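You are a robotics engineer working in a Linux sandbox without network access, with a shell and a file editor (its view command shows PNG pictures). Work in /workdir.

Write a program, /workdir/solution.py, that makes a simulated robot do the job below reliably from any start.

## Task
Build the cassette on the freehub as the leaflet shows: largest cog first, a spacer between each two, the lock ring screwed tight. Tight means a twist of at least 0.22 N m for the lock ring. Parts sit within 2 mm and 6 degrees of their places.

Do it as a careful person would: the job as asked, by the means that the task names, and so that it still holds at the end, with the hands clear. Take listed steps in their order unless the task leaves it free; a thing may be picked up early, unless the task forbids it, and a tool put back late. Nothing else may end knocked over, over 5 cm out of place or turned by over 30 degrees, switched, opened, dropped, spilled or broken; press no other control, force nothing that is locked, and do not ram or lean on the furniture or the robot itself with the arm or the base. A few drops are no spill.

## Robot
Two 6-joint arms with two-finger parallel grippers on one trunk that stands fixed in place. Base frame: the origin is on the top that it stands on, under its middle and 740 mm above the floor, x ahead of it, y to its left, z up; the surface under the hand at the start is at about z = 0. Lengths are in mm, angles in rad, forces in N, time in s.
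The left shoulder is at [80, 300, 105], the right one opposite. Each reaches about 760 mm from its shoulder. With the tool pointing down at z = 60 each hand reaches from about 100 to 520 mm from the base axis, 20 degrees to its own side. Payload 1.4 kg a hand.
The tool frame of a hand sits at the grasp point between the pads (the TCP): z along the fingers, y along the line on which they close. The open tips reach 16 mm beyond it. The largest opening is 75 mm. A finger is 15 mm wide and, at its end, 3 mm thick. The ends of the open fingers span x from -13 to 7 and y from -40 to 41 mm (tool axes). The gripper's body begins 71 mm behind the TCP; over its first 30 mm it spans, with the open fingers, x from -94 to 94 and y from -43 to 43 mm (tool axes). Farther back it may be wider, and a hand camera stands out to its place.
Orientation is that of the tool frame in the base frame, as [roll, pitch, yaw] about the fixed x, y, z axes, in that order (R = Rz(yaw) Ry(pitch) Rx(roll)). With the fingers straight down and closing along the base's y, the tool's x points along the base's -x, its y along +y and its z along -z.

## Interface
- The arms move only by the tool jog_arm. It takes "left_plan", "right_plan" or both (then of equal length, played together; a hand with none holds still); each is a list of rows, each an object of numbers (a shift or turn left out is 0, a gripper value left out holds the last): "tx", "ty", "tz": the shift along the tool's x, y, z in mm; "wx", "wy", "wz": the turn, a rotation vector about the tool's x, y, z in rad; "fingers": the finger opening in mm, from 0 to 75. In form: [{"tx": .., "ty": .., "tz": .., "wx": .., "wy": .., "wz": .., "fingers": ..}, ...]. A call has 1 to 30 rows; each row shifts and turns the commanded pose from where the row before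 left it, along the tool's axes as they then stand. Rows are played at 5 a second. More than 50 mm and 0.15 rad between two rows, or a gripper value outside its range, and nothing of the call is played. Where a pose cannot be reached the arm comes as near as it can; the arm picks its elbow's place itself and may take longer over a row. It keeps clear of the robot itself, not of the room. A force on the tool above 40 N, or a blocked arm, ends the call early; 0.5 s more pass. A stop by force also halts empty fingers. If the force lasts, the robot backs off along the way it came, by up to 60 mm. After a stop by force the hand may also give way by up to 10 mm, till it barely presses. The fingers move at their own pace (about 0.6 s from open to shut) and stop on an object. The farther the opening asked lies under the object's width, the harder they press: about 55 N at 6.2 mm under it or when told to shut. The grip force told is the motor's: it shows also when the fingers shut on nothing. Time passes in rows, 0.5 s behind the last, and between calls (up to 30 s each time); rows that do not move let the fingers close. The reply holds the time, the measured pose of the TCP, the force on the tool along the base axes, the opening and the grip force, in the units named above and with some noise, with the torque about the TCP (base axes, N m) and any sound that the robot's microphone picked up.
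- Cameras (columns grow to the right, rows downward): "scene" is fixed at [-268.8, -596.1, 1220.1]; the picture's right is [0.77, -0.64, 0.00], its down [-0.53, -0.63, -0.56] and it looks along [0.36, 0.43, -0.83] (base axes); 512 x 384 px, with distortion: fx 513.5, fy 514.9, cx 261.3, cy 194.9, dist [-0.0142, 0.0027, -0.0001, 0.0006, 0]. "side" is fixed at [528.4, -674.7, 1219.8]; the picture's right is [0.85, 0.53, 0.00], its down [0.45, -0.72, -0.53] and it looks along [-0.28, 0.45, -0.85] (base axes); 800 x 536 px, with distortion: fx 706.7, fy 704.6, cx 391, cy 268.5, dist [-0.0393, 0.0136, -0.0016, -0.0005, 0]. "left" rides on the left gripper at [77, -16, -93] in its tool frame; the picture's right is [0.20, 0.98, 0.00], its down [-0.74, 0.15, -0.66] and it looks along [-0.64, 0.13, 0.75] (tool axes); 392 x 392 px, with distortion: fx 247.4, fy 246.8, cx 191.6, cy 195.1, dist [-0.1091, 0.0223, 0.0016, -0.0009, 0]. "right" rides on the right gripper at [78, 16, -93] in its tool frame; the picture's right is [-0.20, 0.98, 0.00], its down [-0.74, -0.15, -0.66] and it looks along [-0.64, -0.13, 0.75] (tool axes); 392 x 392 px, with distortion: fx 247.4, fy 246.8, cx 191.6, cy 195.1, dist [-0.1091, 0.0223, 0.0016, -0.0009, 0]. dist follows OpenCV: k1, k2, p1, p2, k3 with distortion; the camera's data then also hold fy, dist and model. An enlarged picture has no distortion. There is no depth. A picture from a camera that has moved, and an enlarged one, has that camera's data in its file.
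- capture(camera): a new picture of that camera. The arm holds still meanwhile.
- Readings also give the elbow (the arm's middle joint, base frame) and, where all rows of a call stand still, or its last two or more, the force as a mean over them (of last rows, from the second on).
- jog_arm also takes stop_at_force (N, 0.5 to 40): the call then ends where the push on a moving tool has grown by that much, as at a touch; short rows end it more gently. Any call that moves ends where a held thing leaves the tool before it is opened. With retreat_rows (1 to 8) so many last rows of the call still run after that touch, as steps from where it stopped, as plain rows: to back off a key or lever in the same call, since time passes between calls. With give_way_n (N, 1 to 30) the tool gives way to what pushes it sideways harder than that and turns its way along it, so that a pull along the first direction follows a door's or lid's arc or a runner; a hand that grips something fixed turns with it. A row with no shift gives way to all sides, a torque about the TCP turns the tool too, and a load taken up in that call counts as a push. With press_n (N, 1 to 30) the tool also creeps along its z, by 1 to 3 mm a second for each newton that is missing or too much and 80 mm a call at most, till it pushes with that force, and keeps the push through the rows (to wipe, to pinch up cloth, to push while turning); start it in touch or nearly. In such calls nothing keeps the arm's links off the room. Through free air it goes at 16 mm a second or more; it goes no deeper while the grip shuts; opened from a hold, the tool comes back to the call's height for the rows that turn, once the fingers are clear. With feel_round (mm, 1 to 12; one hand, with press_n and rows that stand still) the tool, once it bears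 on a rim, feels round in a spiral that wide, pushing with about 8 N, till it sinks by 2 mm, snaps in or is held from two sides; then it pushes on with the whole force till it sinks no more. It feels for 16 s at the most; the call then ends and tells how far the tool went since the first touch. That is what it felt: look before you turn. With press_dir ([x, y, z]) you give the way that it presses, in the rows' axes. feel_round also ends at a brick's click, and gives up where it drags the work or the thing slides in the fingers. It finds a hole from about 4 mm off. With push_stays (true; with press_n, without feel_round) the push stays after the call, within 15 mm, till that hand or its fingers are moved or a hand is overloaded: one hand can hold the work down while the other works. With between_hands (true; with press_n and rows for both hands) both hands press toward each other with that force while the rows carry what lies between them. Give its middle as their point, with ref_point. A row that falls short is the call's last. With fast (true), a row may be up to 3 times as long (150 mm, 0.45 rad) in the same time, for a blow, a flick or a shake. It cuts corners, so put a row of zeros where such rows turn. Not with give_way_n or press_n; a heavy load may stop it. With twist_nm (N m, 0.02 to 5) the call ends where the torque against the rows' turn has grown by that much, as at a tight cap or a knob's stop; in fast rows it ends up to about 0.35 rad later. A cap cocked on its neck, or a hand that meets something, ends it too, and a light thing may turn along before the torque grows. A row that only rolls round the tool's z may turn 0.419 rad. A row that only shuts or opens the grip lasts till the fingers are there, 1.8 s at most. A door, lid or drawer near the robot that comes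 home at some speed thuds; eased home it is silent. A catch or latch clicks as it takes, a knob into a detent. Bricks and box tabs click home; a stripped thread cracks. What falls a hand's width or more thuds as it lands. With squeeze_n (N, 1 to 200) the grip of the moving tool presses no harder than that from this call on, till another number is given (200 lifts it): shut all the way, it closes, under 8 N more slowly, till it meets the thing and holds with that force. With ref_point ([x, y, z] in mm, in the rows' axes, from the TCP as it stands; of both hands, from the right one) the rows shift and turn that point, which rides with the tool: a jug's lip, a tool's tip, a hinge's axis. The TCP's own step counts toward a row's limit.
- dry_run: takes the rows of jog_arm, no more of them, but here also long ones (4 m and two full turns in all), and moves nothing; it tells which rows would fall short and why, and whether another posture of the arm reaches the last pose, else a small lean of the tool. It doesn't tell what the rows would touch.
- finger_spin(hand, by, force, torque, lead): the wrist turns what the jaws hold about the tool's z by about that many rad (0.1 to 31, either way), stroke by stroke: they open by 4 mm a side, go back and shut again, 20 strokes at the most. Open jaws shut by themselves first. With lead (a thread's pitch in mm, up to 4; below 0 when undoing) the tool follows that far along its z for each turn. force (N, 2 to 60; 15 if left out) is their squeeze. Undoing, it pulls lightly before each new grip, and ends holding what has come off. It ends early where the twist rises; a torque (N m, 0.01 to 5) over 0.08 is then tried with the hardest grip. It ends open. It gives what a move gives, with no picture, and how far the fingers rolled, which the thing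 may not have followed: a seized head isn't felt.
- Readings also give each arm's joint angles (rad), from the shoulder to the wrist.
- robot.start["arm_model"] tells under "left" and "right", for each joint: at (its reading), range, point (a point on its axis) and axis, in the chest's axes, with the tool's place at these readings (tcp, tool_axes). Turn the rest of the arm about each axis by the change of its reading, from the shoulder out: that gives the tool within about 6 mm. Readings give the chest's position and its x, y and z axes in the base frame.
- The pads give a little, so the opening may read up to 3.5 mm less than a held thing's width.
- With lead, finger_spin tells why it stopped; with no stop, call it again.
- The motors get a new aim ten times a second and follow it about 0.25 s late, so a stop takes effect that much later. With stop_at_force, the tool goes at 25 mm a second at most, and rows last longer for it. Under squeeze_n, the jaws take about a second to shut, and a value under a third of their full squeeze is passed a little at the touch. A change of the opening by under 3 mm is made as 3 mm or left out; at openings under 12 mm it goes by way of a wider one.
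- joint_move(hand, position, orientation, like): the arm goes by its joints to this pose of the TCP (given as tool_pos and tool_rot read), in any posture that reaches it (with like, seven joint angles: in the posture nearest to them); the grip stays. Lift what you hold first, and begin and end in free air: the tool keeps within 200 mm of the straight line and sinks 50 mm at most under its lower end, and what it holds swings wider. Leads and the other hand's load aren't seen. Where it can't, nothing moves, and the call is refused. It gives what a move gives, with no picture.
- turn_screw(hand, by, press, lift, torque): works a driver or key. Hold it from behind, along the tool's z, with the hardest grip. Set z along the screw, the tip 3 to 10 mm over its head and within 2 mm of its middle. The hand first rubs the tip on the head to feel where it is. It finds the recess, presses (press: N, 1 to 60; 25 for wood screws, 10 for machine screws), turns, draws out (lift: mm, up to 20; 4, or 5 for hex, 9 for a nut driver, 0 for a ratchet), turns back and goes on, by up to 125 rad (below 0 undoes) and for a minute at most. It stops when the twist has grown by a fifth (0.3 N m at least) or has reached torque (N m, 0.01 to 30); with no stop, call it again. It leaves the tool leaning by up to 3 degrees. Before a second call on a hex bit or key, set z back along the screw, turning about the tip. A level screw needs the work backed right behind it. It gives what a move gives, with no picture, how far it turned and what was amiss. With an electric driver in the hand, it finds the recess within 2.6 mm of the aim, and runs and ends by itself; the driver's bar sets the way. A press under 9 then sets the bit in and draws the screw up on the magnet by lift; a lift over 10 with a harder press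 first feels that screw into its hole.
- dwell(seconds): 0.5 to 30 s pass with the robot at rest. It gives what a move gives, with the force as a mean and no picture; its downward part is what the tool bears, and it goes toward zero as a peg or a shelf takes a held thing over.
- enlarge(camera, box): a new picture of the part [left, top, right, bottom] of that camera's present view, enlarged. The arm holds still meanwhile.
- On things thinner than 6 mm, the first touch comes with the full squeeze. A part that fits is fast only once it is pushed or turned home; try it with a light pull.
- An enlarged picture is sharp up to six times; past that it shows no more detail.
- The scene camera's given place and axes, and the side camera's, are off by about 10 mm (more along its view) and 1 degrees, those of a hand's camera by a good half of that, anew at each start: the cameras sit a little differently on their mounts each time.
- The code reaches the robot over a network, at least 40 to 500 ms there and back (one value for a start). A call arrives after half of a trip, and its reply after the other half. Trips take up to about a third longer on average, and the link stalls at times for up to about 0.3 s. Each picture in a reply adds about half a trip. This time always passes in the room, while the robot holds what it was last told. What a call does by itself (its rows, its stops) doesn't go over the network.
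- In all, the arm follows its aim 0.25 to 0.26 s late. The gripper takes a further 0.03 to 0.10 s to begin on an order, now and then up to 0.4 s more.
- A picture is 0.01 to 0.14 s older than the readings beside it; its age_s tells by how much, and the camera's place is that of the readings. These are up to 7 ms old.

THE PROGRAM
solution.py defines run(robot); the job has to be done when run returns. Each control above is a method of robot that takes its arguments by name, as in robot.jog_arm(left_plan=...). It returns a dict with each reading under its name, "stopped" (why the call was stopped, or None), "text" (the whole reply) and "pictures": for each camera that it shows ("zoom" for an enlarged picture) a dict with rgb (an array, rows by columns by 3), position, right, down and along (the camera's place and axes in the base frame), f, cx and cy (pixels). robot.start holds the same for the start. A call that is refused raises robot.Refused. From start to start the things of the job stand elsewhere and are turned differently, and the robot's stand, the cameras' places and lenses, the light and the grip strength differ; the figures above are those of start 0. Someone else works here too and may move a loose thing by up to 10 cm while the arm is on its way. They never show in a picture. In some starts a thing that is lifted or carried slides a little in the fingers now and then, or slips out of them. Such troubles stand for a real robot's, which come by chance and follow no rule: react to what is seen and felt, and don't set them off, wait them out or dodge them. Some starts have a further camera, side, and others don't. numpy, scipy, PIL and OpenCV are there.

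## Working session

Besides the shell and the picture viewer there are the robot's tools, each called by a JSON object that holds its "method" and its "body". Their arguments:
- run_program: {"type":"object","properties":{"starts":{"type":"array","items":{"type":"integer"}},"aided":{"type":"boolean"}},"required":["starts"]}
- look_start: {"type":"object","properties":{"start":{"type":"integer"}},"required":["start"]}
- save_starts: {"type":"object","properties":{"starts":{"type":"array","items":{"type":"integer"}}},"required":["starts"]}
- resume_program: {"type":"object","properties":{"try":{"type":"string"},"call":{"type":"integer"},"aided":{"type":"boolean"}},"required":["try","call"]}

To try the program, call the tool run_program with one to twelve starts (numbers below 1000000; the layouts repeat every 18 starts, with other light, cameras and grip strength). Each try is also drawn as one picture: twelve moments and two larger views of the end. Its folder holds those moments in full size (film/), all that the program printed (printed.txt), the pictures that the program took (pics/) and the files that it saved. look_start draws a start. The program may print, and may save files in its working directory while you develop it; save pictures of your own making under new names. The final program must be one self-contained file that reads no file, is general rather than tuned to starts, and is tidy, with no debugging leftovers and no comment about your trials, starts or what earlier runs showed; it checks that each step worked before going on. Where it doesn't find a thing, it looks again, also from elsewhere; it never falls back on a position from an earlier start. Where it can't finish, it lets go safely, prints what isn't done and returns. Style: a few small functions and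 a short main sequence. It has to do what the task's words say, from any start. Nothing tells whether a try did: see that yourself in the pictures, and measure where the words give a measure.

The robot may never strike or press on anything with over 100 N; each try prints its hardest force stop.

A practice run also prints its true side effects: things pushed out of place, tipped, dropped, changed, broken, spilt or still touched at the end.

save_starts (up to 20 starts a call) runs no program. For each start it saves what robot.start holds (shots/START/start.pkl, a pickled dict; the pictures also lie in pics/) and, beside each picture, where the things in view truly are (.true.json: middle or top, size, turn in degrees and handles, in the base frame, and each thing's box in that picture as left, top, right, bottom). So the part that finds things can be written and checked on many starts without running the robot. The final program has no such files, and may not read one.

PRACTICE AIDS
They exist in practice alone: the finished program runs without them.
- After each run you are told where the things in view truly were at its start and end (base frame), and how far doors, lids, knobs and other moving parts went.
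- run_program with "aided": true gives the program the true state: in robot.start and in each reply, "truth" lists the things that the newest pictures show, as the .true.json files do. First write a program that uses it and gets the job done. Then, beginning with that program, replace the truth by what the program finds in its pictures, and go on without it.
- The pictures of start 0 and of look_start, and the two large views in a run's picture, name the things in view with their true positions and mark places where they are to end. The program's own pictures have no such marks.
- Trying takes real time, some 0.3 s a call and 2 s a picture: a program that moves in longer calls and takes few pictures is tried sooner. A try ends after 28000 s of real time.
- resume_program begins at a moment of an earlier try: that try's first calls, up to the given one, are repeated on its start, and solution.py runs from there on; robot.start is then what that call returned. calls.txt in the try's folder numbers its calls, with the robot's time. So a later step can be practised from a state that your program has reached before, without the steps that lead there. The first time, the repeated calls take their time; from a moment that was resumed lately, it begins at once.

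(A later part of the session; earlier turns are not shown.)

View /workdir/runs/050_start605/film.png

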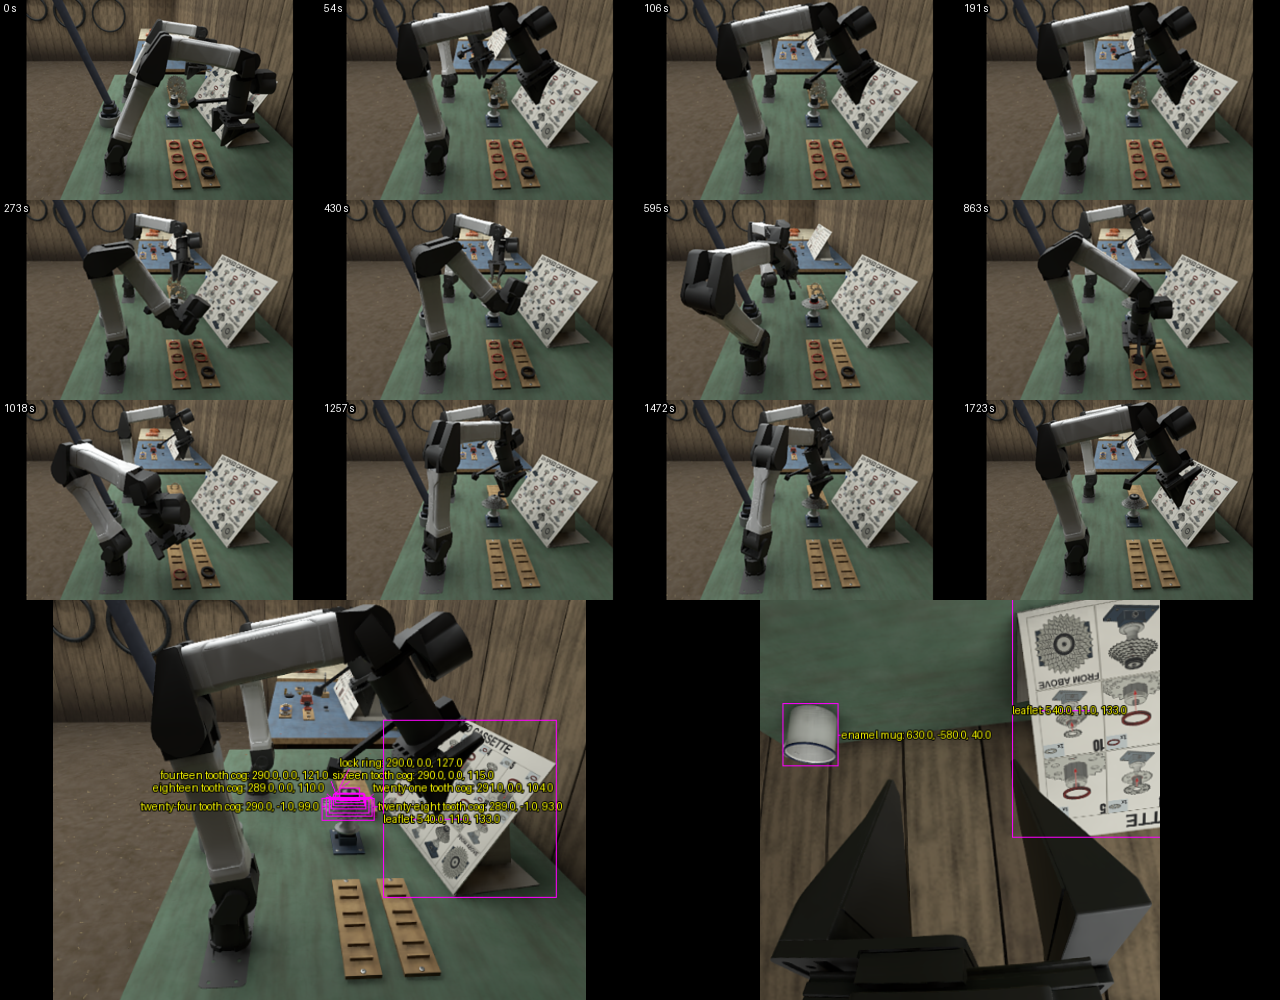

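```bash
cd /workdir; cmp solution.py dev/final_v3.py && echo same; ls runs/050_start600; for d in runs/050_*; do echo "== $d"; grep -i -n "twist_nm" $d/calls.txt | wc -l; grep -n -i "stop" $d/calls.txt | grep -v stop_at_force | cut -c1-220 | tail -4; done; tail -12 runs/050_start600/calls.txt | cut -c1-260
```

```text
same
calls.txt
film
film.png
pics
printed.txt
solution.py
== runs/050_start600
0
== runs/050_start601
0
== runs/050_start602
0
== runs/050_start603
0
== runs/050_start604
0
== runs/050_start605
0
== runs/050_start606
0
== runs/050_start607
0
== runs/050_start608
0
== runs/050_start609
0
== runs/050_start610
0
== runs/050_start611
0
668 1474.8 s jog_arm
669 1475.7 s joint_move
670 1477.0 s jog_arm
671 1481.0 s jog_arm
672 1481.9 s jog_arm
673 1483.7 s jog_arm
674 1485.0 s jog_arm
675 1485.9 s joint_move
676 1487.3 s jog_arm
677 1488.6 s jog_arm
678 1488.9 s enlarge
679 1496.3 s jog_arm
```

```bash
cd /workdir && for d in runs/050_*; do echo "$(basename $d): re-anchors after stops in last 12 calls: $(tail -12 $d/calls.txt | grep -c joint_move); same file: $(cmp -s $d/solution.py solution.py && echo yes)"; done; echo; grep -n "#" solution.py | cut -c1-130; grep -n -E "open\(|pickle|truth|note\(|time\.sleep|print\(" solution.py
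```

```text
050_start600: re-anchors after stops in last 12 calls: 2; same file: yes
050_start601: re-anchors after stops in last 12 calls: 2; same file: yes
050_start602: re-anchors after stops in last 12 calls: 2; same file: yes
050_start603: re-anchors after stops in last 12 calls: 2; same file: yes
050_start604: re-anchors after stops in last 12 calls: 2; same file: yes
050_start605: re-anchors after stops in last 12 calls: 2; same file: yes
050_start606: re-anchors after stops in last 12 calls: 2; same file: yes
050_start607: re-anchors after stops in last 12 calls: 2; same file: yes
050_start608: re-anchors after stops in last 12 calls: 1; same file: yes
050_start609: re-anchors after stops in last 12 calls: 2; same file: yes
050_start610: re-anchors after stops in last 12 calls: 2; same file: yes
050_start611: re-anchors after stops in last 12 calls: 2; same file: yes

23:# ---------------------------------------------------------------- geometry
100:# ---------------------------------------------------------------- pictures
247:# ---------------------------------------------------------------- the hub
334:# ---------------------------------------------------------------- the arms
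345:# What may be off in an arm: its foot's pose, joint zeros, joint give under gravity, the camera's mount.
452:    # -- moving
584:    # -- looking
682:# ---------------------------------------------------------------- finding the hub, learning the arms
765:# ---------------------------------------------------------------- the parts
964:# ---------------------------------------------------------------- working from above
1075:# ---------------------------------------------------------------- putting a cog on
1267:# ---------------------------------------------------------------- putting a ring on
1388:# ---------------------------------------------------------------- the job
1420:            print(f'{trouble}; trying again')
1463:        print('The cassette is built and its lock ring is tight.')
1465:        print(f'Giving up: {trouble}. Not done: ' + ', '.join(part.name for _, part in to_do))
1469:        print('The hands could not be got clear.')
```

```bash
cd /workdir && tail -32 runs/050_start608/calls.txt; echo; tail -22 runs/050_start609/calls.txt
```

```text
720 1501.7 s jog_arm
721 1508.4 s jog_arm
722 1509.6 s jog_arm
723 1516.2 s jog_arm
724 1517.1 s jog_arm
725 1518.3 s jog_arm
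726 1525.0 s jog_arm
727 1526.3 s jog_arm
728 1533.0 s jog_arm
729 1533.8 s jog_arm
730 1535.0 s jog_arm
731 1541.7 s jog_arm
732 1543.0 s jog_arm
733 1549.8 s jog_arm
734 1550.6 s jog_arm
735 1551.8 s jog_arm
736 1558.5 s jog_arm
737 1560.3 s jog_arm
738 1568.7 s jog_arm
739 1569.6 s joint_move
740 1570.8 s jog_arm
741 1575.1 s jog_arm
742 1575.9 s jog_arm
743 1576.8 s jog_arm
744 1577.8 s jog_arm
745 1579.5 s jog_arm
746 1582.1 s jog_arm
747 1583.0 s joint_move
748 1584.2 s jog_arm
749 1585.5 s jog_arm
750 1585.6 s enlarge
751 1592.9 s jog_arm

673 1596.6 s jog_arm
674 1598.0 s jog_arm
675 1605.0 s jog_arm
676 1606.0 s jog_arm
677 1608.0 s jog_arm
678 1614.9 s jog_arm
679 1616.0 s jog_arm
680 1617.5 s jog_arm
681 1624.4 s jog_arm
682 1626.3 s jog_arm
683 1635.7 s jog_arm
684 1636.8 s joint_move
685 1638.3 s jog_arm
686 1644.3 s jog_arm
687 1645.6 s jog_arm
688 1647.5 s jog_arm
689 1649.0 s jog_arm
690 1650.1 s joint_move
691 1651.5 s jog_arm
692 1653.0 s jog_arm
693 1653.3 s enlarge
694 1660.3 s jog_arm
```

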